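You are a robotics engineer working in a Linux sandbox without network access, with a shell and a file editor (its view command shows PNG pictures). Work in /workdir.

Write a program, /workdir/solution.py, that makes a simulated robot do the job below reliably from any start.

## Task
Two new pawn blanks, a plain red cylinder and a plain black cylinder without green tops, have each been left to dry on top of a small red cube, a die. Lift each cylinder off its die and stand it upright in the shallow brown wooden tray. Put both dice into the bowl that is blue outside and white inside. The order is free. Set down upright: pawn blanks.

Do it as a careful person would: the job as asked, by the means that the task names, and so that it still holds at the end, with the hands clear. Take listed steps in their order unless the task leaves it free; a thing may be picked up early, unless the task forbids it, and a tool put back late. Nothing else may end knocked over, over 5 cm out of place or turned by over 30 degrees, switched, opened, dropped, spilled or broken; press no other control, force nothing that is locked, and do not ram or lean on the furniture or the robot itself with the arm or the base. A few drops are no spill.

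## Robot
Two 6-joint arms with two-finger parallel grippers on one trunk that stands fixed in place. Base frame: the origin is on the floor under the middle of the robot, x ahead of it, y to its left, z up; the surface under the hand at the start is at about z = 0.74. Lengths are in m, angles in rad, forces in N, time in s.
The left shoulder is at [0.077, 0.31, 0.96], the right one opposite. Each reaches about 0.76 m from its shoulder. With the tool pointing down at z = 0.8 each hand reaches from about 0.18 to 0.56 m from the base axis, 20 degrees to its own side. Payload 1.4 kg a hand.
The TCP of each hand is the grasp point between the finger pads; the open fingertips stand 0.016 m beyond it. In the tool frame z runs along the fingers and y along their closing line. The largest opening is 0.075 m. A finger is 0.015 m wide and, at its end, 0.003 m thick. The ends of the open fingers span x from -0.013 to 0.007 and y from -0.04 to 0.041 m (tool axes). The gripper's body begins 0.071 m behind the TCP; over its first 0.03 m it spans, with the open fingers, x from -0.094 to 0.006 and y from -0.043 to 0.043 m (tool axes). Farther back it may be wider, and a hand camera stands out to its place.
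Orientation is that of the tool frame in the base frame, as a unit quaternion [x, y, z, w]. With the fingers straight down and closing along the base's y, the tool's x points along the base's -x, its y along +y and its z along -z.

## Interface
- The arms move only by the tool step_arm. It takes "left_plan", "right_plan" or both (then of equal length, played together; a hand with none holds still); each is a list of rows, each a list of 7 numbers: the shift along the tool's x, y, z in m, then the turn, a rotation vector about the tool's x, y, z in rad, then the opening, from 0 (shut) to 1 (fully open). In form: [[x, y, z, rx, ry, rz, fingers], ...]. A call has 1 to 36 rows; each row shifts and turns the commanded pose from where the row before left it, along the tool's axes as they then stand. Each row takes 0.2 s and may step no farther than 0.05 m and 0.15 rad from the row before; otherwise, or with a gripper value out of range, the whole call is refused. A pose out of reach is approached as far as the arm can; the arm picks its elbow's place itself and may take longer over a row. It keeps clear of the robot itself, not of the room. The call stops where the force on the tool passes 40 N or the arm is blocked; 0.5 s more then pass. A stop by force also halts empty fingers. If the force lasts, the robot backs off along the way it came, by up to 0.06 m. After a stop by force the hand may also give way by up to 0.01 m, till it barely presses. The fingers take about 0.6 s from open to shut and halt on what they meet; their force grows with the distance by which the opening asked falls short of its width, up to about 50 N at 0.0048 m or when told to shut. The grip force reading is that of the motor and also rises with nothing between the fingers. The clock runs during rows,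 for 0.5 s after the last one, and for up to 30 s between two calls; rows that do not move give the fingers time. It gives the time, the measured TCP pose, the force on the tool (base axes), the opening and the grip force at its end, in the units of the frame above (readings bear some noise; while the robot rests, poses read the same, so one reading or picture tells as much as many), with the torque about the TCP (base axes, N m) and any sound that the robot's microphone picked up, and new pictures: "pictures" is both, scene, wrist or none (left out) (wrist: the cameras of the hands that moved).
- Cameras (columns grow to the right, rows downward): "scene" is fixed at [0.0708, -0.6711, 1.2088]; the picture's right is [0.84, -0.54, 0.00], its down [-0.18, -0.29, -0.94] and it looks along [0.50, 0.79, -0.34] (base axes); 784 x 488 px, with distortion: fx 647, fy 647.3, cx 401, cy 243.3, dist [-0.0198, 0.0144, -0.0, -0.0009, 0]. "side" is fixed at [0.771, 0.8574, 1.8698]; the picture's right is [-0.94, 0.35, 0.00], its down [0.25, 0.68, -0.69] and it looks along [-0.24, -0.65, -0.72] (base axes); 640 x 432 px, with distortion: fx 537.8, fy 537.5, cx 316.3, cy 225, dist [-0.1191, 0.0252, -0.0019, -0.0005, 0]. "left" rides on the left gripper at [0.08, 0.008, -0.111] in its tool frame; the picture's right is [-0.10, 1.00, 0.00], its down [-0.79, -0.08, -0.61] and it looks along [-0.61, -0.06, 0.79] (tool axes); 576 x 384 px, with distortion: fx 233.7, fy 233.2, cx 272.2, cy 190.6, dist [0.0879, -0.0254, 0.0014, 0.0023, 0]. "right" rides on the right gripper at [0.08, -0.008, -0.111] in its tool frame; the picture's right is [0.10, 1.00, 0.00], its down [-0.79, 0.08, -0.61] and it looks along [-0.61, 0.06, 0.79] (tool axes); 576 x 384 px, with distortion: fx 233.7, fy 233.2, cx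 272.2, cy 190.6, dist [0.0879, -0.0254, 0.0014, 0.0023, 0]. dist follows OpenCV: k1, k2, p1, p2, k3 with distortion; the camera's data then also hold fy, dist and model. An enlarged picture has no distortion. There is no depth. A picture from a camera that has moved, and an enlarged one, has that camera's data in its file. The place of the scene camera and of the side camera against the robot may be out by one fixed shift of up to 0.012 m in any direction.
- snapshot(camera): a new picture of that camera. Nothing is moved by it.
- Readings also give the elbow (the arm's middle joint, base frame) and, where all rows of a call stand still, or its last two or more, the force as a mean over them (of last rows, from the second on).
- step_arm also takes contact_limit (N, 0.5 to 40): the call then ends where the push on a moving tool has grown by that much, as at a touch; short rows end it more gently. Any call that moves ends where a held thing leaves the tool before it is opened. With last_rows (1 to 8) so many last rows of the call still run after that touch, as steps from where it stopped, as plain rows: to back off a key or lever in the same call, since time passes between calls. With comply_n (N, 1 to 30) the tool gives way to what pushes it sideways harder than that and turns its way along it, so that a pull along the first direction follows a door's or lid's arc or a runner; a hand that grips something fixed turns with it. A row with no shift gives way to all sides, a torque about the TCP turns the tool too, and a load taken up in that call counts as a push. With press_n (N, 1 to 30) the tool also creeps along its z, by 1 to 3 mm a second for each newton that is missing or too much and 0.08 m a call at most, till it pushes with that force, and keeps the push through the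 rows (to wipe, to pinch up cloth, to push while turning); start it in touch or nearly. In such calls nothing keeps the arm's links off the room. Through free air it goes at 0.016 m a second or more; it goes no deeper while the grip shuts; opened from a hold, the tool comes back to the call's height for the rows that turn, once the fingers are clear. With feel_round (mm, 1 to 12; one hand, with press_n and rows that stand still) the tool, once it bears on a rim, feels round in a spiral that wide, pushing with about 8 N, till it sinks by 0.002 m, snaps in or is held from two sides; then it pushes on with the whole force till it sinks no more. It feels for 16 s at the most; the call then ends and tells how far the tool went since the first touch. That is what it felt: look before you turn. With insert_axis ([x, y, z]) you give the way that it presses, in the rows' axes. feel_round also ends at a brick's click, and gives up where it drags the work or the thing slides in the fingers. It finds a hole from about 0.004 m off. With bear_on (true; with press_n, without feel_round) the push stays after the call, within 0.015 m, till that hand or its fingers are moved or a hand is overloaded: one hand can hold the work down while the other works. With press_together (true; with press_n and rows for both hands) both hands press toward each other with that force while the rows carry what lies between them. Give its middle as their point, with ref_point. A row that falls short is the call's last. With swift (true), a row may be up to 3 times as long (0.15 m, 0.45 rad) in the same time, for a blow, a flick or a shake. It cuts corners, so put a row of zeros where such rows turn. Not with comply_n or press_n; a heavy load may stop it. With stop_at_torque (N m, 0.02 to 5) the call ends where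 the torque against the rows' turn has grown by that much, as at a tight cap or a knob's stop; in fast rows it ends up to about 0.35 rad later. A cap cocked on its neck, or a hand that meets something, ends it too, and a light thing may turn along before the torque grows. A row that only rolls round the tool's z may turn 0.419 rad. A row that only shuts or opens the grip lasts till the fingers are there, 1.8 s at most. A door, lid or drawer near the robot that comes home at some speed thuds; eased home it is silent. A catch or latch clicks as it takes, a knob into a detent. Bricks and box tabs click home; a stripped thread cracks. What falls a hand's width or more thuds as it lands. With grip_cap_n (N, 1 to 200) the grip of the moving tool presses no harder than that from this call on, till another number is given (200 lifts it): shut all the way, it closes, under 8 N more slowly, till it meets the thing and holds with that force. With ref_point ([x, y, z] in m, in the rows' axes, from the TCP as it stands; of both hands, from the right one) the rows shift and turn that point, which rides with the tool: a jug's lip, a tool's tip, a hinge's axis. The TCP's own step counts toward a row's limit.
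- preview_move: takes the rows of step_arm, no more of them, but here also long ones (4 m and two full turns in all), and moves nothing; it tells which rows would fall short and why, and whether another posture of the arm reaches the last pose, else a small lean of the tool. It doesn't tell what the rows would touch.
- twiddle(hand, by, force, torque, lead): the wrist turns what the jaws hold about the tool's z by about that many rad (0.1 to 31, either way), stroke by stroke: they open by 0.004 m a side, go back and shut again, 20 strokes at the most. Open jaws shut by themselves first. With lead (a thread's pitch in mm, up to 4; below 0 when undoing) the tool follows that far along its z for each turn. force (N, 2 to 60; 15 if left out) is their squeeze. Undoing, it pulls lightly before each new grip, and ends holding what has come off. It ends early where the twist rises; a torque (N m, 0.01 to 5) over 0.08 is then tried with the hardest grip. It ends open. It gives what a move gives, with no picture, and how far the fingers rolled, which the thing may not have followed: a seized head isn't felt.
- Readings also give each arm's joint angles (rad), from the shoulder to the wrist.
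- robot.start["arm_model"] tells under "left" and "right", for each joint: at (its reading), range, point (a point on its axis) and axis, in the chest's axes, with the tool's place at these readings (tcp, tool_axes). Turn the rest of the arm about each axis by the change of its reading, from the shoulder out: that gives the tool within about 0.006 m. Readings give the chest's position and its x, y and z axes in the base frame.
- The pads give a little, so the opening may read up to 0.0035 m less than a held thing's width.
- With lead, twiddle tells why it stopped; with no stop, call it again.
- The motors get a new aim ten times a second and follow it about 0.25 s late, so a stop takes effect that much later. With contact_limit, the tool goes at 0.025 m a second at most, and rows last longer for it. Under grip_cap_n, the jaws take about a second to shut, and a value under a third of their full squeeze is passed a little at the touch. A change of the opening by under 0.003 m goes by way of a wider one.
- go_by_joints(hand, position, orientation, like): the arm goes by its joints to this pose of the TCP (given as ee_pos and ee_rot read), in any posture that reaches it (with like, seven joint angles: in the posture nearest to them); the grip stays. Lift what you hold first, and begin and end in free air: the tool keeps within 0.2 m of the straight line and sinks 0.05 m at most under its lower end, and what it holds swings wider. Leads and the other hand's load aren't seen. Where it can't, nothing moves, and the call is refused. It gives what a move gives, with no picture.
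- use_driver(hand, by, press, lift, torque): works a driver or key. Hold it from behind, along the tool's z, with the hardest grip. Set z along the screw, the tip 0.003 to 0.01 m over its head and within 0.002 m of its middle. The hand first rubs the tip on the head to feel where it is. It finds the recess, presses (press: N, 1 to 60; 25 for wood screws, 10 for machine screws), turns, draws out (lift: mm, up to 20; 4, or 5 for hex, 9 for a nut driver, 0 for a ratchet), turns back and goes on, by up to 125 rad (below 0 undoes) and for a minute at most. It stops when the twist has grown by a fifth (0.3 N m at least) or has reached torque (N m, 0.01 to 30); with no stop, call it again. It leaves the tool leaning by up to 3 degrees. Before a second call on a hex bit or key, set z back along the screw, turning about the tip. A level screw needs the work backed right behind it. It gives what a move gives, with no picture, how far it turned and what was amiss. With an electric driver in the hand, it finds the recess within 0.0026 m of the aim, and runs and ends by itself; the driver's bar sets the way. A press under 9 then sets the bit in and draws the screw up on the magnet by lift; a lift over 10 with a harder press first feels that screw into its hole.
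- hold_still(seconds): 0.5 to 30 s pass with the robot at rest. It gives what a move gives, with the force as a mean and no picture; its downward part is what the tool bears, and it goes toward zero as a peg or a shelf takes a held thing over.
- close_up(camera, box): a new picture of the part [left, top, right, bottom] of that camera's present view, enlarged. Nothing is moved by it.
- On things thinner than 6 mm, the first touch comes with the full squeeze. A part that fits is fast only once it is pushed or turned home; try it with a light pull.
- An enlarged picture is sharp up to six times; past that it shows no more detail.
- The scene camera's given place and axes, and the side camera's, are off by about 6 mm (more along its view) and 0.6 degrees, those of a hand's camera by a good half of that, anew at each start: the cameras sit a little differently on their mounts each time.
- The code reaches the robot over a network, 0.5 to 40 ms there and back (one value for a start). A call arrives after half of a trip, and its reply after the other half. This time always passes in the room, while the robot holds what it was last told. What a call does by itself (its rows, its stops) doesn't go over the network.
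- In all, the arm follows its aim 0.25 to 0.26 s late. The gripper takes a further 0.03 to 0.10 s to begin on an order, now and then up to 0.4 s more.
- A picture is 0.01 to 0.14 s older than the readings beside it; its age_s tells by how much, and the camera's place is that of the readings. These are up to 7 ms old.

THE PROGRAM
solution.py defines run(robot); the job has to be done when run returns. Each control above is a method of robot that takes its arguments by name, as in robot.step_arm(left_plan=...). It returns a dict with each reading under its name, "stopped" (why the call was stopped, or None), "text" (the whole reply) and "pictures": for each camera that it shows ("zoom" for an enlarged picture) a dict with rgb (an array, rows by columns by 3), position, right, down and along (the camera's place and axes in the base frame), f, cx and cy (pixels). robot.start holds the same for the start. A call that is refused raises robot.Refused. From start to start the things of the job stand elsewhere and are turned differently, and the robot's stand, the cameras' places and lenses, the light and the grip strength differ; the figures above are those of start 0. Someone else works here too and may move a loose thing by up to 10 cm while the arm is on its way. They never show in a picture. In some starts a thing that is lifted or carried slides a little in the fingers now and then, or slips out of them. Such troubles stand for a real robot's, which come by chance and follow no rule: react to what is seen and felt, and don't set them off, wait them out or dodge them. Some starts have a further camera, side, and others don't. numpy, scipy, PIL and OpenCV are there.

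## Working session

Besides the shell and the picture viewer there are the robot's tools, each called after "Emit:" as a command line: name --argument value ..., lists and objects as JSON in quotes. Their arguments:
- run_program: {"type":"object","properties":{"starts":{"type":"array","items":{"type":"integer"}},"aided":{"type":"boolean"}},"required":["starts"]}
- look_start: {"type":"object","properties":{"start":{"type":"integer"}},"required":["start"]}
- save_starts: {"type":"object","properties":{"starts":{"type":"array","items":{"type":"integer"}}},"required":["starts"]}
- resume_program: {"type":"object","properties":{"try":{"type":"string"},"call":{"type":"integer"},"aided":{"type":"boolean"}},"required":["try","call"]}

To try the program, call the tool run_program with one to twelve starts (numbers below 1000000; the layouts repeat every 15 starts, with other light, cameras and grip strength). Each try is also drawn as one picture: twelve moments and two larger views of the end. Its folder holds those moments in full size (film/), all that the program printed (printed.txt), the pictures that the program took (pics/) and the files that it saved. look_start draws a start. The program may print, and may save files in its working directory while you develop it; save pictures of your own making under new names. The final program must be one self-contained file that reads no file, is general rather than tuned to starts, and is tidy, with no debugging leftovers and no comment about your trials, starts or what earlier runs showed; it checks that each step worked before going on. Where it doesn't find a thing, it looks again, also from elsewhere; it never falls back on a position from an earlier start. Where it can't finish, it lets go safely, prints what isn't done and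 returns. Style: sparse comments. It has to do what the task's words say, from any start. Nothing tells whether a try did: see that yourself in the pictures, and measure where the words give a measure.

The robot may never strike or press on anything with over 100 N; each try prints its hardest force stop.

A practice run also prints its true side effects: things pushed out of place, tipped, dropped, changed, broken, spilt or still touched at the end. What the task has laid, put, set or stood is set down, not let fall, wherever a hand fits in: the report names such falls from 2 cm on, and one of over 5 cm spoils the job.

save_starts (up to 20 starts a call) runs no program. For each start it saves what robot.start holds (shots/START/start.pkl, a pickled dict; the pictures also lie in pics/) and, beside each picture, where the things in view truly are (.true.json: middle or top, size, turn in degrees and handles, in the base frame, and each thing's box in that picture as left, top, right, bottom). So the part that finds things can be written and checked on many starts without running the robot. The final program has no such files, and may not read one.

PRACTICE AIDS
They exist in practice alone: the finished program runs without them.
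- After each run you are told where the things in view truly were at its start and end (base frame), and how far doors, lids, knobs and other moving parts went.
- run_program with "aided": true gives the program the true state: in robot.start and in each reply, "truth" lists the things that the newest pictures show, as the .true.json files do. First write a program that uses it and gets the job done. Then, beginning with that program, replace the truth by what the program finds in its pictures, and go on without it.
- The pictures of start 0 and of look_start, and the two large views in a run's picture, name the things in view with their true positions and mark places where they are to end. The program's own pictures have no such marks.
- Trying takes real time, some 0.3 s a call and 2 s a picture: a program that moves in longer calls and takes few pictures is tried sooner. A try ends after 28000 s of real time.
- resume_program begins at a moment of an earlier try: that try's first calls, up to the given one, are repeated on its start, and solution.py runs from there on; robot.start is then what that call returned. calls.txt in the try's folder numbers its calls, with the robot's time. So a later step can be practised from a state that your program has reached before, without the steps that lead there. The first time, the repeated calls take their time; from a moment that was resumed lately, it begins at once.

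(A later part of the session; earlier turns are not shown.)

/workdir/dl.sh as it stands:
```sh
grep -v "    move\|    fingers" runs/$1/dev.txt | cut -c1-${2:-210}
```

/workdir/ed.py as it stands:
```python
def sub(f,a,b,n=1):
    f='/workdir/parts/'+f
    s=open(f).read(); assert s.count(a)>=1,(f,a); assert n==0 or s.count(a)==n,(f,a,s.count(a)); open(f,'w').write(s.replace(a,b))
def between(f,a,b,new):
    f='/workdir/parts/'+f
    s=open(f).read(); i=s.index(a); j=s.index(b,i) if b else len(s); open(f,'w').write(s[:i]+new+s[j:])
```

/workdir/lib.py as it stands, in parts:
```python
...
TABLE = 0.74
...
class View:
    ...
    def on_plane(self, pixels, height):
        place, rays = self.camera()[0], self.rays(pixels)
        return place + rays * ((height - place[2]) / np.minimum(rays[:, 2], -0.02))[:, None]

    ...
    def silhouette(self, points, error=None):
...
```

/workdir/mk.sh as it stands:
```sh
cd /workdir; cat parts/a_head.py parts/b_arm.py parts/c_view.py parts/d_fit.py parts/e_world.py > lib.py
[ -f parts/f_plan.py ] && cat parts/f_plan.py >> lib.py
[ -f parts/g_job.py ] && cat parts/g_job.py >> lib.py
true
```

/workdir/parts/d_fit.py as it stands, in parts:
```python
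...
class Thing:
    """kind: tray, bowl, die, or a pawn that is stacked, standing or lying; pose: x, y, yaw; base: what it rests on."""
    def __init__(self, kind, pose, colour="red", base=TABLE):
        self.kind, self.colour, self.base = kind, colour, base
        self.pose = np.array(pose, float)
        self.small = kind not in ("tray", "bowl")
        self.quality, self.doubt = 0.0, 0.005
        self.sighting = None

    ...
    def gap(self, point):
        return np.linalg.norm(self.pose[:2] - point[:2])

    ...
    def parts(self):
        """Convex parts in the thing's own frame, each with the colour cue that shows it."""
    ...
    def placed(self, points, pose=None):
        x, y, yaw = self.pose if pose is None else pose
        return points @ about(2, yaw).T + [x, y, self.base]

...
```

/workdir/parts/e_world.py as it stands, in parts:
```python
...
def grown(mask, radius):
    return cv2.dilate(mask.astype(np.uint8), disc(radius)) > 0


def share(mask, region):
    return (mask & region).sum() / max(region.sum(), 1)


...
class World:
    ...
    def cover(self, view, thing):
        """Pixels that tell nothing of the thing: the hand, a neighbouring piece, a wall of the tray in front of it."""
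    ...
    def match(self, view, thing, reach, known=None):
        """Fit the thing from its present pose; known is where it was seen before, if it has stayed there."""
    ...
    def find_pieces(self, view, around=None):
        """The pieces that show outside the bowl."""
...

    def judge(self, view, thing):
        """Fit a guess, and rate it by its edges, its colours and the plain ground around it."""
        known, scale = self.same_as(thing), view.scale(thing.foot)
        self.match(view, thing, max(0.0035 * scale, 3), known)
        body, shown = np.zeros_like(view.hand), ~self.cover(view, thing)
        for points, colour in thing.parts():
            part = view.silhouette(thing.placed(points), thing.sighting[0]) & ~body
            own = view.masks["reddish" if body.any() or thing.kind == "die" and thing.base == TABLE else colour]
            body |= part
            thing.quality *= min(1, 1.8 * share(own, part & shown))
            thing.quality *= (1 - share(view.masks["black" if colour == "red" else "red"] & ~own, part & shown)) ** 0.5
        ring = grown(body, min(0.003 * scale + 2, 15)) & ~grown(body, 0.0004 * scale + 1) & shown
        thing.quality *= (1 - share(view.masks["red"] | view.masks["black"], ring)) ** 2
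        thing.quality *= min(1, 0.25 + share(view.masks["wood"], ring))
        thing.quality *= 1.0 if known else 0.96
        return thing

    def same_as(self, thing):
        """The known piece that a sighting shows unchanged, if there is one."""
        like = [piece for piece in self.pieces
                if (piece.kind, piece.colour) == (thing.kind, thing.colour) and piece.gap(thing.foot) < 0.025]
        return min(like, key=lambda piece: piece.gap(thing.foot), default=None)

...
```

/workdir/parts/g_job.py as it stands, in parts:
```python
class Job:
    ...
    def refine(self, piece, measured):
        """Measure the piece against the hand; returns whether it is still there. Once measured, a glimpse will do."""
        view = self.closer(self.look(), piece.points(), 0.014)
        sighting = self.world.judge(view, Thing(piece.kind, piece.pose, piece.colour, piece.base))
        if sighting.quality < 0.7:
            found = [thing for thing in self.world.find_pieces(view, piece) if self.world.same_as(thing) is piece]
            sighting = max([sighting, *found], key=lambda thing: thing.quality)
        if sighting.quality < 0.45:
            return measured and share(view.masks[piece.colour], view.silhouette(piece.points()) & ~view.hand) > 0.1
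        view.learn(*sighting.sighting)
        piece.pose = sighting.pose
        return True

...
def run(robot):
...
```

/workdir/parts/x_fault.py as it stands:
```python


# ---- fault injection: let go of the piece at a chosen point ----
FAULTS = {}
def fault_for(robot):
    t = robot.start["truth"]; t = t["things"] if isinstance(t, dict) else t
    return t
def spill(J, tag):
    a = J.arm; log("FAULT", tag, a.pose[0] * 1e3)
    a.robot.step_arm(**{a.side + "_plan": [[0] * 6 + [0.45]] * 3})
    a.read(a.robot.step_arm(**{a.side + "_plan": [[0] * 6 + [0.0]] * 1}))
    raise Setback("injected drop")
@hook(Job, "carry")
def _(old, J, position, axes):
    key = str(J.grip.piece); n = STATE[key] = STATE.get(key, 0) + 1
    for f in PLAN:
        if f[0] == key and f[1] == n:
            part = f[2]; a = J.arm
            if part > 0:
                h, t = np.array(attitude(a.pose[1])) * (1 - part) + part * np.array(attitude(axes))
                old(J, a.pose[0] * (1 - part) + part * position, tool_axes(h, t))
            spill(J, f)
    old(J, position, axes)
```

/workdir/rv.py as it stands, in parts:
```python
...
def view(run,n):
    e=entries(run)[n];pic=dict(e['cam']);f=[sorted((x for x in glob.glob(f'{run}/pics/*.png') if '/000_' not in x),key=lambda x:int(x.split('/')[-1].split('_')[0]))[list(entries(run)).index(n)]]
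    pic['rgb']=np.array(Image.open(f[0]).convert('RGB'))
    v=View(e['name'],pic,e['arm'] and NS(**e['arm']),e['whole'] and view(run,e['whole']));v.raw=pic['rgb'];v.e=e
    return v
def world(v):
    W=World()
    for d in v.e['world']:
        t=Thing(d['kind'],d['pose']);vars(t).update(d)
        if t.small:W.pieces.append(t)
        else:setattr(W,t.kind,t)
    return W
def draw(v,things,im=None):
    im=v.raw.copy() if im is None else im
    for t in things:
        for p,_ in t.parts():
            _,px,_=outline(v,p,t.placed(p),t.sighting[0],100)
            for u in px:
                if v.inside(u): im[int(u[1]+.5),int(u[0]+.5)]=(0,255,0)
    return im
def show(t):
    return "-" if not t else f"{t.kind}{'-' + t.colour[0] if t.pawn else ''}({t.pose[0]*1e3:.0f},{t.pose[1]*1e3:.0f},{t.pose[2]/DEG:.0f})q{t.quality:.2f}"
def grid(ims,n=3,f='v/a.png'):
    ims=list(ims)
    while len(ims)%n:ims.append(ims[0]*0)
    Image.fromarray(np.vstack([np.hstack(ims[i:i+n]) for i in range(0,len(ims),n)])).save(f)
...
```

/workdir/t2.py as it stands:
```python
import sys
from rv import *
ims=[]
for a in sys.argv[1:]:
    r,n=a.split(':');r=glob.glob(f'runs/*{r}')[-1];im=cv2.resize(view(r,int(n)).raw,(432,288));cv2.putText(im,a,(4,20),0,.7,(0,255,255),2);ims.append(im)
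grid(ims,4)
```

Emit:
run_program --starts '[65,67,68,69]' --aided true

```text
start 65: the program ran to its end; ended at 155 s after 148 calls; force stops 0; side effects: blank black tipped; pawn blank was let fall 4 cm into its place; pawn blank was let fall 4 cm into its place; picture: runs/021_start65/film.png
truly, at the start (base frame, m): pawn blank middle [0.43, 0.05, 0.771], turned -90.0 degrees; piece tray top [0.573, 0.096, 0.745], turned 7.0 degrees; pawn blank middle [0.43, -0.1, 0.771], turned -90.0 degrees; dice middle [0.43, 0.05, 0.748], turned -90.0 degrees; bowl middle [0.58, -0.059, 0.774], turned -5.0 degrees; dice middle [0.43, -0.1, 0.748], turned -90.0 degrees; chess rook middle [0.655, 0.498, 0.795], turned -91.0 degrees; chess pawn middle [0.654, 0.529, 0.793], turned -98.0 degrees
truly, at the end (base frame, m): pawn blank middle [0.576, 0.105, 0.76], turned -77.0 degrees; piece tray top [0.573, 0.096, 0.745], turned 7.0 degrees; pawn blank middle [0.547, -0.135, 0.749], turned -104.0 degrees; dice middle [0.43, 0.05, 0.748], turned -90.0 degrees; bowl middle [0.58, -0.059, 0.774], turned -5.0 degrees; dice middle [0.429, -0.1, 0.748], turned -90.0 degrees; work light switch middle [0.542, -0.54, 0.769], turned to 10.0 degrees (shut -10.0, open 10.0); kitchen scale tare button middle [0.559, -0.41, 0.759], slid to -0.0 (shut 0.0, open 0.002); adapter plug middle [0.62, -0.54, 0.788], turned 90.0 degrees; chess rook middle [0.655, 0.498, 0.795], turned -91.0 degrees; chess pawn middle [0.654, 0.529, 0.793], turned -98.0 degrees; chess knight middle [0.682, 0.497, 0.798], turned -60.0 degrees; chess pawn middle [0.678, 0.528, 0.793], turned -140.0 degrees; kitchen scale middle [0.645, -0.355, 0.749], turned -90.0 degrees
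truly, parts that move: work light switch turns from -10 (shut) to 10 (open) degrees: 10 at the start, 10 to 10 on the way, 10 at the end; kitchen scale tare button slides from 0 (shut) to 2 (open) mm: -0 at the start, -0 to -0 on the way, -0 at the end; clock start key slides from 0 (shut) to 2 (open) mm: -0 at the start, -0 to -0 on the way, -0 at the end; clock minutes key slides from 0 (shut) to 2 (open) mm: -0 at the start, -0 to -0 on the way, -0 at the end; clock clear key slides from 0 (shut) to 2 (open) mm: -0 at the start, -0 to -0 on the way, -0 at the end; clock rocker turns from -6 (shut) to 6 (open) degrees: 6 at the start, 6 to 6 on the way, 6 at the end; clock battery lid turns from 0 (shut) to 110 (open) degrees: -0 at the start, -0 to -0 on the way, -0 at the end
Trying again: injected drop.
Trying again: injected drop.
Trying again: the black pawn blank is not where it was.
Trying again: the black pawn blank is not where it was.
Trying again: the black pawn blank is not where it was.
Trying again: the black pawn blank is not where it was.
Trying again: the black pawn blank is not where it was.
Trying again: the black pawn blank is not where it was.
Trying again: the black pawn blank is not where it was.
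Trying again: the black pawn blank is not where it was.
Trying again: the black pawn blank is not where it was.
Not done: a die is not in its place; no black pawn blank was found.

start 67: the program ran to its end; ended at 266 s after 257 calls; force stops 0; side effects: blank black tipped; picture: runs/021_start67/film.png
truly, at the start (base frame, m): pawn blank middle [0.38, 0.05, 0.771], turned -90.0 degrees; piece tray top [0.501, 0.09, 0.745], turned -140.0 degrees; pawn blank middle [0.38, -0.1, 0.771], turned -90.0 degrees; dice middle [0.38, 0.05, 0.748], turned -90.0 degrees; bowl middle [0.6, -0.134, 0.774], turned 109.0 degrees; dice middle [0.38, -0.1, 0.748], turned -90.0 degrees; piece tray middle [0.501, 0.09, 0.751], turned -140.0 degrees; kitchen scale tare button middle [0.509, -0.41, 0.759], slid to -0.0 (shut 0.0, open 0.002); kitchen scale middle [0.595, -0.355, 0.749], turned -90.0 degrees
truly, at the end (base frame, m): pawn blank middle [0.53, 0.109, 0.76], turned -98.0 degrees; piece tray top [0.501, 0.09, 0.745], turned -140.0 degrees; pawn blank middle [0.481, 0.071, 0.76], turned 11.0 degrees; dice middle [0.581, -0.141, 0.756], turned -73.0 degrees; bowl middle [0.6, -0.134, 0.774], turned 109.0 degrees; dice middle [0.606, -0.135, 0.756], turned -74.0 degrees; work light switch middle [0.492, -0.54, 0.769], turned to 10.0 degrees (shut -10.0, open 10.0); kitchen scale tare button middle [0.509, -0.41, 0.759], slid to -0.0 (shut 0.0, open 0.002); adapter plug middle [0.57, -0.54, 0.788], turned 90.0 degrees; chess rook middle [0.605, 0.498, 0.795], turned -91.0 degrees; chess pawn middle [0.604, 0.529, 0.793], turned -98.0 degrees; chess knight middle [0.632, 0.497, 0.798], turned -60.0 degrees; chess pawn middle [0.628, 0.528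, 0.793], turned -140.0 degrees; kitchen scale middle [0.595, -0.355, 0.749], turned -90.0 degrees; chess bishop middle [0.657, 0.5, 0.798], turned -4.0 degrees; chess pawn middle [0.657, 0.529, 0.793], turned -35.0 degrees
truly, parts that move: kitchen scale tare button slides from 0 (shut) to 2 (open) mm: -0 at the start, -0 to -0 on the way, -0 at the end; work light switch turns from -10 (shut) to 10 (open) degrees: 10 at the start, 10 to 10 on the way, 10 at the end; clock start key slides from 0 (shut) to 2 (open) mm: -0 at the start, -0 to -0 on the way, -0 at the end; clock minutes key slides from 0 (shut) to 2 (open) mm: -0 at the start, -0 to -0 on the way, -0 at the end; clock clear key slides from 0 (shut) to 2 (open) mm: -0 at the start, -0 to -0 on the way, -0 at the end; clock rocker turns from -6 (shut) to 6 (open) degrees: 6 at the start, 6 to 6 on the way, 6 at the end; clock battery lid turns from 0 (shut) to 110 (open) degrees: -0 at the start, -0 to -0 on the way, -0 at the end
Trying again: injected drop.
Trying again: injected drop.
Both pawn blanks stand in the tray and both dice lie in the bowl.

start 68: the program ran to its end; ended at 205 s after 212 calls; force stops 0; side effects: none; picture: runs/021_start68/film.png
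truly, at the start (base frame, m): pawn blank middle [0.43, 0.1, 0.771], turned -90.0 degrees; piece tray top [0.643, 0.046, 0.745], turned -15.0 degrees; pawn blank middle [0.43, -0.05, 0.771], turned -90.0 degrees; dice middle [0.43, 0.1, 0.748], turned -90.0 degrees; bowl middle [0.577, -0.123, 0.774], turned -3.0 degrees; dice middle [0.43, -0.05, 0.748], turned -90.0 degrees; kitchen scale tare button middle [0.559, -0.36, 0.759], slid to -0.0 (shut 0.0, open 0.002); piece tray middle [0.643, 0.046, 0.751], turned -15.0 degrees
truly, at the end (base frame, m): pawn blank middle [0.615, 0.053, 0.76], turned -144.0 degrees; piece tray top [0.643, 0.046, 0.745], turned -15.0 degrees; pawn blank middle [0.681, 0.037, 0.76], turned -36.0 degrees; dice middle [0.576, -0.122, 0.756], turned -72.0 degrees; bowl middle [0.577, -0.123, 0.774], turned -3.0 degrees; dice middle [0.561, -0.135, 0.756], turned -36.0 degrees; work light switch middle [0.542, -0.49, 0.769], turned to 10.0 degrees (shut -10.0, open 10.0); kitchen scale tare button middle [0.559, -0.36, 0.759], slid to -0.0 (shut 0.0, open 0.002); adapter plug middle [0.62, -0.49, 0.788], turned 90.0 degrees; chess rook middle [0.655, 0.548, 0.795], turned -91.0 degrees; chess pawn middle [0.654, 0.579, 0.793], turned -98.0 degrees; chess knight middle [0.682, 0.547, 0.798], turned -60.0 degrees
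truly, parts that move: kitchen scale tare button slides from 0 (shut) to 2 (open) mm: -0 at the start, -0 to -0 on the way, -0 at the end; work light switch turns from -10 (shut) to 10 (open) degrees: 10 at the start, 10 to 10 on the way, 10 at the end; clock start key slides from 0 (shut) to 2 (open) mm: -0 at the start, -0 to -0 on the way, -0 at the end; clock minutes key slides from 0 (shut) to 2 (open) mm: -0 at the start, -0 to -0 on the way, -0 at the end; clock clear key slides from 0 (shut) to 2 (open) mm: -0 at the start, -0 to -0 on the way, -0 at the end; clock rocker turns from -6 (shut) to 6 (open) degrees: 6 at the start, 6 to 6 on the way, 6 at the end; clock battery lid turns from 0 (shut) to 110 (open) degrees: -0 at the start, -0 to -0 on the way, -0 at the end
Trying again: injected drop.
Trying again: injected drop.
Both pawn blanks stand in the tray and both dice lie in the bowl.

start 69: the program ran to its end; ended at 173 s after 167 calls; force stops 0; side effects: pawn blank was let fall 4 cm into its place; dice was let fall 2 cm into its place; picture: runs/021_start69/film.png
truly, at the start (base frame, m): pawn blank middle [0.48, 0.15, 0.771], turned -90.0 degrees; piece tray top [0.634, 0.13, 0.745], turned -179.0 degrees; pawn blank middle [0.48, 0.0, 0.771], turned -90.0 degrees; dice middle [0.48, 0.15, 0.748], turned -90.0 degrees; bowl middle [0.682, -0.045, 0.774], turned -157.0 degrees; dice middle [0.48, 0.0, 0.748], turned -90.0 degrees; piece tray middle [0.634, 0.13, 0.751], turned -179.0 degrees
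truly, at the end (base frame, m): pawn blank middle [0.574, 0.137, 0.76], turned -88.0 degrees; piece tray top [0.634, 0.13, 0.745], turned -179.0 degrees; pawn blank middle [0.624, 0.128, 0.76], turned -101.0 degrees; dice middle [0.705, -0.038, 0.756], turned 34.0 degrees; bowl middle [0.682, -0.045, 0.774], turned -157.0 degrees; dice middle [0.683, -0.038, 0.756], turned -67.0 degrees; work light switch middle [0.592, -0.44, 0.769], turned to 10.0 degrees (shut -10.0, open 10.0); kitchen scale tare button middle [0.609, -0.31, 0.759], slid to -0.0 (shut 0.0, open 0.002); adapter plug middle [0.67, -0.44, 0.788], turned 90.0 degrees
truly, parts that move: work light switch turns from -10 (shut) to 10 (open) degrees: 10 at the start, 10 to 10 on the way, 10 at the end; kitchen scale tare button slides from 0 (shut) to 2 (open) mm: -0 at the start, -0 to -0 on the way, -0 at the end; clock start key slides from 0 (shut) to 2 (open) mm: -0 at the start, -0 to -0 on the way, -0 at the end; clock minutes key slides from 0 (shut) to 2 (open) mm: -0 at the start, -0 to -0 on the way, -0 at the end; clock clear key slides from 0 (shut) to 2 (open) mm: -0 at the start, -0 to -0 on the way, -0 at the end; clock rocker turns from -6 (shut) to 6 (open) degrees: 6 at the start, 6 to 6 on the way, 6 at the end; clock battery lid turns from 0 (shut) to 110 (open) degrees: -0 at the start, -0 to -0 on the way, -0 at the end; top desk pedestal drawer slides from 0 (shut) to 455 (open) mm: 0 at the start, 0 to 0 on the way, 0 at the end
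Trying again: injected drop.
Trying again: injected drop.
Trying again: the die is not where it was.
Both pawn blanks stand in the tray and both dice lie in the bowl.
```

```bash
cd /workdir && ls runs | tail -4 && sh dl.sh 021_start65 175 | grep -v "count\|anchor\|TRUE\|press\|DELIVER" | awk '$1>=54' | head -50; echo; grep "DELIVER\|touch\|SETBACK" runs/021_start69/dev.txt | cut -c1-150 | tail -12
```

```text
021_start65
021_start67
021_start68
021_start69
 58  51.4  examine 58 standing-b(539,-134,-0)q0.56 ->
 58  51.4 scan 57 right bowl(573,-57,0)q0.85 die(425,47,-0)q0.96 die(429,-104,2)q0.93 d[-0.3 -1.4 -0.0] w[ 1.7 -0.5 -1.1]
 61  53.9  examine 61 lying-b(547,-136,166)q0.93 -> lying-b(547,-136,-13)q0.81
 61  53.9 scan 60 right tray(572,91,9)q0.83 bowl(579,-60,0)q0.96 die(430,-104,1)q0.98 die(428,46,-1)q0.96 standing-r(574,101,0)q0.93 lying-b(547,-136,-13)q0.81 d[-0.7 -0.3  0.
 61  53.9 GRASP lying-b(547,-136,-13)q0.81 41.2 ('right', 65, 45, 0.046) 0.4s
 63  57.6 scan 63 right bowl(578,-61,-0)q0.95 lying-b(547,-136,-14)q0.96 die(428,45,2)q0.92 die(430,-104,2)q0.88 d[ 0.1  1.1 -2.9] w[ 1.5 -0.9 -1.4]
 64  57.6  examine 64 lying-b(547,-136,-14)q0.96 -> lying-b(546,-136,-13)q0.82
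 64  57.6 GRASP lying-b(546,-136,-13)q0.82 42.2 ('right', 65, 45, 0.046) 0.3s
 67  60.5  refine 67 False lying-b(546,-136,-13)q0.82 q0.18/7 change [1.8 0.3 0.1] d[ 0.3 -0.1  0.8] w[ 1.0  0.5 -1.0]
 67  60.5 SETBACK the black pawn blank is not where it was
 71  65.4  examine 71 lying-b(548,-137,168)q0.90 -> lying-b(551,-137,168)q0.72
 71  65.4 scan 70 right tray(569,93,9)q0.85 bowl(579,-61,-0)q0.97 standing-r(571,103,-0)q0.98 die(428,45,0)q0.95 lying-b(551,-137,168)q0.72 d[ 1.8 -1.5 -1.7] w[ 1.7 -1.7 -1.6]
 71  65.4 GRASP lying-b(551,-137,168)q0.72 45.3 ('right', 72, 45, 0.046) 0.4s
 73  68.7 scan 73 right bowl(579,-62,-0)q0.96 die(429,43,3)q0.92 lying-b(549,-137,-12)q0.91 die(430,-105,3)q0.86 d[ 0.8  0.7 -3.7] w[ 1.2 -1.1 -1.4]
 74  68.7  examine 74 lying-b(549,-137,-12)q0.91 -> lying-b(548,-137,-13)q0.89
 74  68.7 GRASP lying-b(548,-137,-13)q0.89 47.2 ('right', 65, 45, 0.046) 0.3s
 77  71.5  refine 77 False lying-b(548,-137,-13)q0.89 q0.40/7 change [ 2.2  0.1 -0.7] d[ 0.6 -0.2 -0.3] w[ 0.7 -0.4 -1.1]
 77  71.5 SETBACK the black pawn blank is not where it was
 81  76.4  examine 81 lying-b(548,-137,168)q0.92 -> lying-b(549,-137,-12)q0.70
 81  76.4 scan 80 right tray(568,95,9)q0.85 bowl(578,-61,-0)q0.97 standing-r(570,103,-0)q0.97 die(428,44,1)q0.95 lying-b(549,-137,-12)q0.70 die(431,-106,20)q0.45 d[ 1.4 -1.6 -
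 81  76.4 GRASP lying-b(549,-137,-12)q0.70 48.8 ('right', 72, 45, 0.046) 0.3s
 83  79.7 scan 83 right bowl(579,-62,-0)q0.96 die(428,43,3)q0.96 lying-b(549,-137,-12)q0.94 die(431,-106,2)q0.87 d[ 0.6  0.8 -3.9] w[ 1.2 -1.1 -1.4]
 84  79.7  examine 84 lying-b(549,-137,-12)q0.94 -> lying-b(548,-137,167)q0.81
 84  79.7 GRASP lying-b(548,-137,167)q0.81 50.7 ('right', 65, 45, 0.046) 0.3s
 87  82.5  refine 87 False lying-b(548,-137,167)q0.81 q0.22/9 change [ 1.8  0.5 -0.4] d[ 0.4 -0.2 -0.0] w[ 0.6 -0.2 -1.1]
 87  82.5 SETBACK the black pawn blank is not where it was
 91  87.5  examine 91 lying-b(548,-137,168)q0.88 -> lying-b(548,-136,-12)q0.72
 91  87.5 scan 90 right tray(567,95,9)q0.83 bowl(578,-60,-0)q0.98 standing-r(569,103,-0)q0.98 die(427,44,0)q0.95 lying-b(548,-136,-12)q0.72 d[ 1.4 -1.0 -2.1] w[ 1.7 -1.8 -1.3]
 91  87.5 GRASP lying-b(548,-136,-12)q0.72 54.0 ('right', 66, 45, 0.046) 0.3s
 93  90.5 scan 93 right bowl(578,-62,-0)q0.93 lying-b(548,-137,167)q0.96 die(428,42,3)q0.94 die(431,-106,3)q0.84 d[ 0.6  1.0 -3.2] w[ 1.3 -1.3 -1.1]
 94  90.5  examine 94 lying-b(548,-137,167)q0.96 -> lying-b(548,-137,168)q0.77
 94  90.5 GRASP lying-b(548,-137,168)q0.77 55.6 ('right', 66, 45, 0.046) 0.4s
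 97  93.3  refine 97 False lying-b(548,-137,168)q0.77 q0.20/7 change [ 1.9  0.7 -0.6] d[ 0.2  0.2 -0.7] w[ 0.9 -0.9 -1.0]
 97  93.3 SETBACK the black pawn blank is not where it was
101  98.3  examine 101 lying-b(548,-136,-12)q0.91 -> lying-b(548,-136,-12)q0.72
101  98.3 scan 100 right tray(565,95,9)q0.85 bowl(578,-60,-0)q0.97 standing-r(568,103,-0)q0.97 die(426,43,1)q0.96 lying-b(548,-136,-12)q0.72 die(431,-107,21)q0.59 d[ 1.3 -1.3 
101  98.3 GRASP lying-b(548,-136,-12)q0.72 57.7 ('right', 72, 45, 0.046) 0.4s
103 101.5 scan 103 right bowl(578,-61,0)q0.96 die(427,42,3)q0.94 lying-b(548,-137,168)q0.91 die(431,-106,4)q0.86 d[ 0.3  1.3 -3.9] w[ 1.2 -1.1 -0.9]
104 101.5  examine 104 lying-b(548,-137,168)q0.91 -> lying-b(547,-137,-12)q0.87
104 101.5 GRASP lying-b(547,-137,-12)q0.87 58.8 ('right', 66, 45, 0.046) 0.3s
107 104.3  refine 107 False lying-b(547,-137,-12)q0.87 q0.27/7 change [ 2.2 -0.1 -0.8] d[ 0.3  0.1 -0.1] w[ 0.6 -0.2 -0.7]
107 104.3 SETBACK the black pawn blank is not where it was
111 109.2  examine 111 lying-b(547,-136,168)q0.91 -> lying-b(547,-136,168)q0.72
111 109.2 scan 110 right tray(565,96,9)q0.85 bowl(577,-60,-0)q0.97 standing-r(567,104,-0)q0.98 die(425,43,1)q0.94 lying-b(547,-136,168)q0.72 d[ 1.1 -1.1 -2.3] w[ 1.7 -1.7 -0.9
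111 109.2 GRASP lying-b(547,-136,168)q0.72 61.2 ('right', 66, 45, 0.046) 0.4s
113 113.3 scan 113 right bowl(578,-61,-0)q0.95 lying-b(548,-137,167)q0.96 die(426,42,3)q0.93 die(430,-106,91)q0.85 d[ 0.3  1.2 -3.2] w[ 1.2 -1.4 -0.7]
114 113.3  examine 114 lying-b(548,-137,167)q0.96 -> lying-b(548,-137,168)q0.83
114 113.3 GRASP lying-b(548,-137,168)q0.83 63.3 ('right', 66, 45, 0.046) 0.3s
117 116.1  refine 117 False lying-b(548,-137,168)q0.83 q0.24/9 change [ 2.2  0.8 -0.5] d[-0.0  0.3 -0.7] w[ 0.8 -1.0 -0.6]
117 116.1 SETBACK the black pawn blank is not where it was

 48  39.2 DELIVER 0.2 tray standing (array([665.8, 132.3, 745.0]), 0, 42) 0.0s
 50  41.6 SETBACK injected drop
 77  65.6 DELIVER 1.1 tray standing (array([618.5, 133.6, 745.0]), -17, 30) 0.0s
 80  67.7 DELIVER 1.1 tray standing (array([620.4, 133.6, 745.0]), -17, 30) 0.0s
 87  74.5  touch rel. expected [ 4.0 -1.2  0.8] d[1.3 0.2 5.3] w[-0.1 -2.7  0.4]
101  93.3 SETBACK the die is not where it was
120 120.7 DELIVER 8.2 bowl die (array([688.8, -32.4, 763.0]), 23, 48) 0.3s
122 124.0 DELIVER 8.4 bowl die (array([694.4, -36.7, 763.0]), 23, 48) 0.3s
126 127.9  touch rel. expected [-3.2 -0.3 -5.5] d[-1.6  5.4 -4.6] w[-1.0  1.4 -1.1]
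149 147.5 DELIVER 8.8 bowl die (array([685.1, -40.4, 763.0]), 23, 45) 0.3s
151 150.2 DELIVER 8.8 bowl die (array([686.0, -41.2, 763.0]), 22, 45) 0.3s
155 154.2  touch rel. expected [ 0.9 -0.2  3.0] d[-0.8  3.8 -5.4] w[-1.2  1.5 -1.3]
```

```bash
cd /workdir && python3 t2.py 021_start65:57 021_start65:63 021_start65:64 021_start65:66 021_start65:67 021_start69:100 021_start69:101; sh dl.sh 021_start69 175 | awk '$1>=92 && $1<=104'
```

```text
 92  80.4 scan 92 left bowl(675,-38,0)q0.68 tray(635,135,-0)q0.77 standing-b(623,133,-0)q0.98 standing-r(575,143,-0)q0.97 die(479,6,91)q0.75 d[1.1 1.5 2.0] w[ 0.0 -2.8  0.3]
 93  80.4  examine 93 standing-r(575,143,-0)q0.97 -> standing-r(575,143,-0)q0.95 standing-b(624,133,0)q0.74
 94  80.4  examine 94 standing-b(623,133,-0)q0.98 -> standing-b(624,133,-0)q0.96 standing-r(575,143,-0)q0.68
 94  80.4 GRASP die(482,157,88)q0.88 12.1 ('right', 82, 42, 0.046) 0.6s
 97  90.6 scan 97 right tray(634,136,1)q0.92 standing-b(624,133,-0)q0.98 die(481,156,-1)q0.92 standing-r(574,142,-0)q0.83 d[ 1.0 -1.7 -1.3] w[-1.1  0.8 -0.7]
 98  90.6  examine 98 die(481,156,-1)q0.92 -> die(480,155,-0)q0.83
 98  90.6 GRASP die(480,155,-0)q0.83 11.6 ('right', 84, 39, 0.046) 0.3s
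101  93.3  refine 101 False die(480,155,-0)q0.83 q0.00/1 change [0.1 1.9 1.0] d[ 1.3 -0.2 -2.2] w[-0.8  0.7 -1.0]
101  93.3 SETBACK the die is not where it was
```

View /workdir/v/a.png

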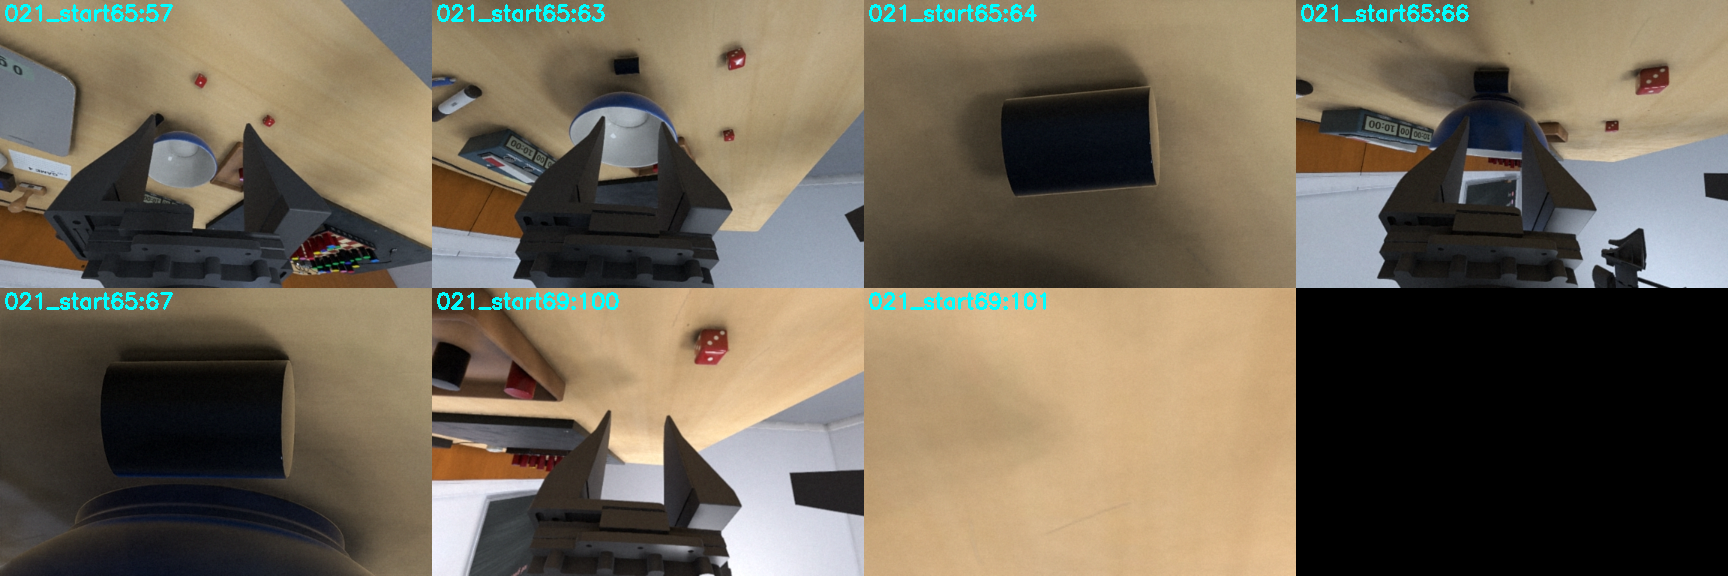

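```bash
cd /workdir && python3 - <<'E'
from ed import *
between('e_world.py','    def judge(self, view, thing):','    def same_as(self, thing):','''    def judge(self, view, thing):
        """Fit a guess. Its likeness rates edges and colours; its quality also asks for plain ground around it."""
        known, scale = self.same_as(thing), view.scale(thing.foot)
        thing.likeness = self.match(view, thing, max(0.0035 * scale, 3), known).quality
        body, shown = np.zeros_like(view.hand), ~self.cover(view, thing)
        for points, colour in thing.parts():
            part = view.silhouette(thing.placed(points), thing.sighting[0]) & ~body
            own = view.masks["reddish" if body.any() or thing.kind == "die" and thing.base == TABLE else colour]
            foreign = view.masks["black" if colour == "red" else "red"] & ~own
            thing.likeness *= min(1, 1.8 * share(own, part & shown)) * (1 - share(foreign, part & shown)) ** 0.5
            body |= part
        ring = grown(body, min(0.003 * scale + 2, 15)) & ~grown(body, 0.0004 * scale + 1) & shown
        plain = (1 - share(view.masks["red"] | view.masks["black"], ring)) ** 2 * min(1, 0.25 + share(view.masks["wood"], ring))
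        thing.quality = thing.likeness * plain * (1.0 if known else 0.96)
        return thing

''')
sub('d_fit.py','self.quality, self.doubt = 0.0, 0.005','self.likeness, self.quality, self.doubt = 0.0, 0.0, 0.005')
sub('g_job.py','        if sighting.quality < 0.45:\n','        if sighting.likeness < 0.48:\n')
E
sh mk.sh; cat > ev5.py <<'E'
import sys
from rv import *
from multiprocessing import Pool
def job(run):
    out=[]
    for l in open(run+'/dev.txt'):
        l=l.split()
        if l[2:3]!=['refine']:continue
        n=int(l[3]);v=view(run,n);W=world(v);x,y=map(float,l[5].split('(')[1].split(',')[:2])
        p=min(W.pieces,key=lambda p:p.gap(np.array([x,y])/1e3))
        t=W.judge(v,Thing(p.kind,p.pose,p.colour,p.base))
        if t.quality<.7:t=max([t]+[f for f in W.find_pieces(v,p) if W.same_as(f) is p],key=lambda t:t.quality)
        out.append((run[5:],n,l[4],p.kind+p.colour[0],round(float(t.likeness),2),round(float(t.quality),2),round(float(share(v.masks[p.colour],v.silhouette(p.points())&~v.hand)),2),round(float(t.gap(p.foot))*1e3,1)))
    return out
if __name__=='__main__':
    R=sum(Pool().map(job,sorted(sum((glob.glob(f'runs/{a}*') for a in sys.argv[1:]),[])),1),[])
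    print(len(R),np.percentile([r[4] for r in R],[1,5,25,50]))
    for r in R:
        if r[2]=='False' or r[5]<.6:print(*r)
E
export OMP_NUM_THREADS=1 OPENBLAS_NUM_THREADS=1; python3 ev5.py 016 019 020 021
```

```text
273 [0.    0.626 0.84  0.88 ]
016_start75 84 False dier 0.0 0.0 0.0 0.0
019_start61 42 True lyingr 0.57 0.54 0.72 0.8
019_start64 199 True dier 0.58 0.49 0.55 3.3
020_start67 52 False lyingr 0.24 0.13 0.25 1.6
020_start67 62 True lyingr 0.69 0.59 0.79 0.6
020_start67 65 False lyingr 0.62 0.62 0.38 0.9
020_start67 78 False lyingr 0.25 0.13 0.23 2.5
020_start67 233 True dier 0.04 0.02 0.2 1.3
020_start67 264 False dier 0.0 0.0 0.0 0.0
020_start68 68 False lyingr 0.0 0.0 0.03 0.0
020_start68 84 False lyingr 0.39 0.01 0.33 0.6
020_start68 101 False lyingr 0.52 0.52 0.18 2.4
020_start68 114 False lyingr 0.18 0.07 0.63 1.6
020_start68 129 False lyingr 0.68 0.21 0.75 0.6
020_start68 186 False lyingb 0.74 0.43 0.85 0.8
020_start68 200 True lyingb 0.71 0.55 0.73 1.0
020_start69 146 False standingb 0.82 0.82 0.35 1.3
020_start69 209 False dier 0.78 0.78 0.29 1.3
021_start65 67 False lyingb 0.92 0.18 0.8 1.6
021_start65 77 False lyingb 0.87 0.4 0.78 1.5
021_start65 87 False lyingb 0.85 0.22 0.8 1.4
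021_start65 97 False lyingb 0.87 0.2 0.83 1.5
021_start65 107 False lyingb 0.88 0.27 0.8 1.5
021_start65 117 False lyingb 0.88 0.24 0.84 1.6
021_start65 127 False lyingb 0.88 0.25 0.79 1.1
021_start65 137 False lyingb 0.89 0.2 0.83 1.1
021_start65 147 False lyingb 0.89 0.44 0.75 1.2
021_start67 142 True lyingb 0.71 0.59 0.47 1.9
021_start69 101 False dier 0.0 0.0 0.0 0.0
```

```bash
cd /workdir && sh dl.sh 020_start67 175 | awk '$1>=226 && $1<=237'; cat > dbg14.py <<'E'
import sys
from rv import *
ims=[]
for a in sys.argv[1:]:
    r,n=a.split(':');run=glob.glob(f'runs/*{r}')[-1];v=view(run,int(n));W=world(v)
    c=v.on_plane(v.size/2,TABLE+.01)[0];p=min(W.pieces,key=lambda p:p.gap(c))
    t=W.judge(v,Thing(p.kind,p.pose,p.colour,p.base));print(a,show(p),show(t),t.likeness,*map(show,W.things))
    im=draw(v,[t]);cv=v.raw.copy();cv[W.cover(v,t)]//=3
    ims+=[view(run,v.e['whole']).raw,im,cv]
grid(ims,3)
E
python3 dbg14.py 020_start67:233 019_start64:199
```

```text
227 259.8  examine 227 standing-b(384,-108,-0)q0.82 -> standing-b(385,-103,-0)q0.53
227 259.8 scan 226 left bowl(599,-128,-0)q0.69 tray(500,92,40)q0.96 standing-r(526,112,0)q0.99 die(380,52,-2)q0.82 standing-b(385,-103,-0)q0.53 d[-1.5 -1.8 -0.1] w[ 2.2  0.8 -
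227 259.8 GRASP standing-b(385,-103,-0)q0.53 3.3 ('left', -51, 30, 0.046) 0.2s
229 263.8 scan 229 left bowl(599,-131,0)q0.97 standing-b(382,-104,0)q0.79 d[-0.7  1.0 -0.3] w[ 2.0  0.3 -1.7]
230 263.8  examine 230 standing-b(382,-104,0)q0.79 ->
230 263.8 GRASP standing-b(382,-104,0)q0.79 3.6 ('left', -66, 30, 0.046) 0.2s
233 266.0  refine 233 True standing-b(378,-101,-0)q0.79 q0.00/13 change [-10.1   7.2  21.7] d[  6.9  -3.9 -21.2] w[ 2.2 -1.2 -1.5]
236 268.0  refine 236 True standing-b(378,-100,0)q0.79 q0.77/1 change [ 1.2 -1.2  0.5] d[  6.6  -3.8 -21.2] w[ 2.3 -1.3 -1.7]
020_start67:233 standing-b(382,-104,0)q0.79 standing-b(382,-104,0)q0.00 0.0 tray(500,92,40)q0.96 bowl(599,-131,0)q0.97 die(380,52,-2)q0.82 standing-r(526,112,0)q0.99 die(382,-98,9)q0.00 standing-b(382,-104,0)q0.79
019_start64:199 die(543,-10,23)q0.89 die(542,-10,28)q0.45 0.572113692001908 tray(591,81,54)q0.89 bowl(642,-118,0)q0.93 standing-b(577,63,0)q0.82 standing-r(614,106,0)q0.81 die(543,-10,23)q0.89 die(660,-115,0)q0.00
```

View /workdir/v/a.png

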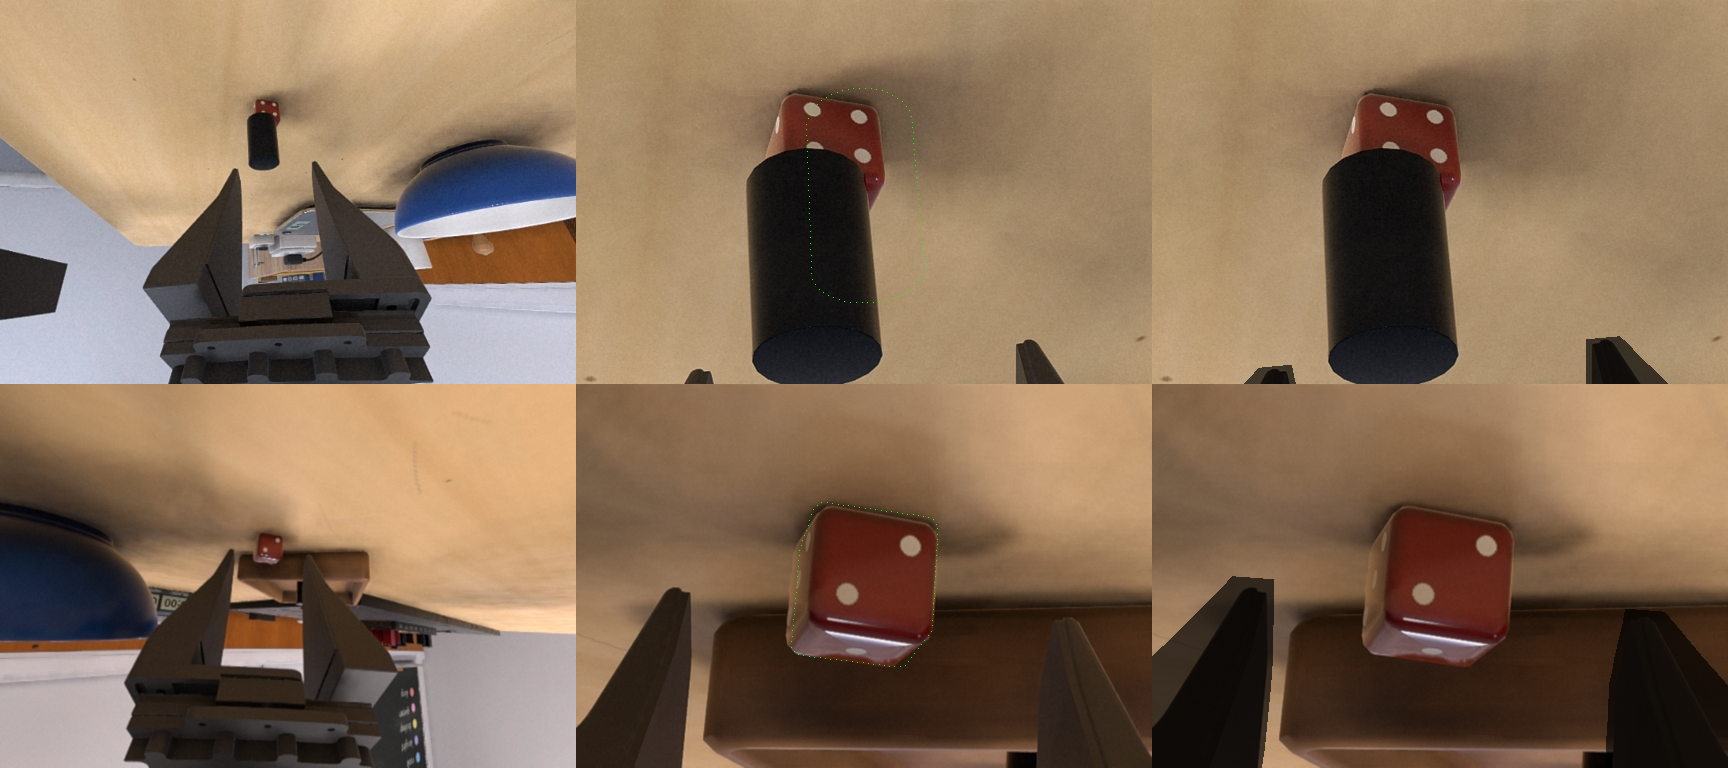

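```bash
cd /workdir && sh mk.sh && (cat lib.py parts/x_dev.py parts/x_fault.py; echo 'PLAN = [("black pawn blank", 1, 0.0), ("red pawn blank", 1, 0.8)]') > solution.py
```

```text
(no output)
```

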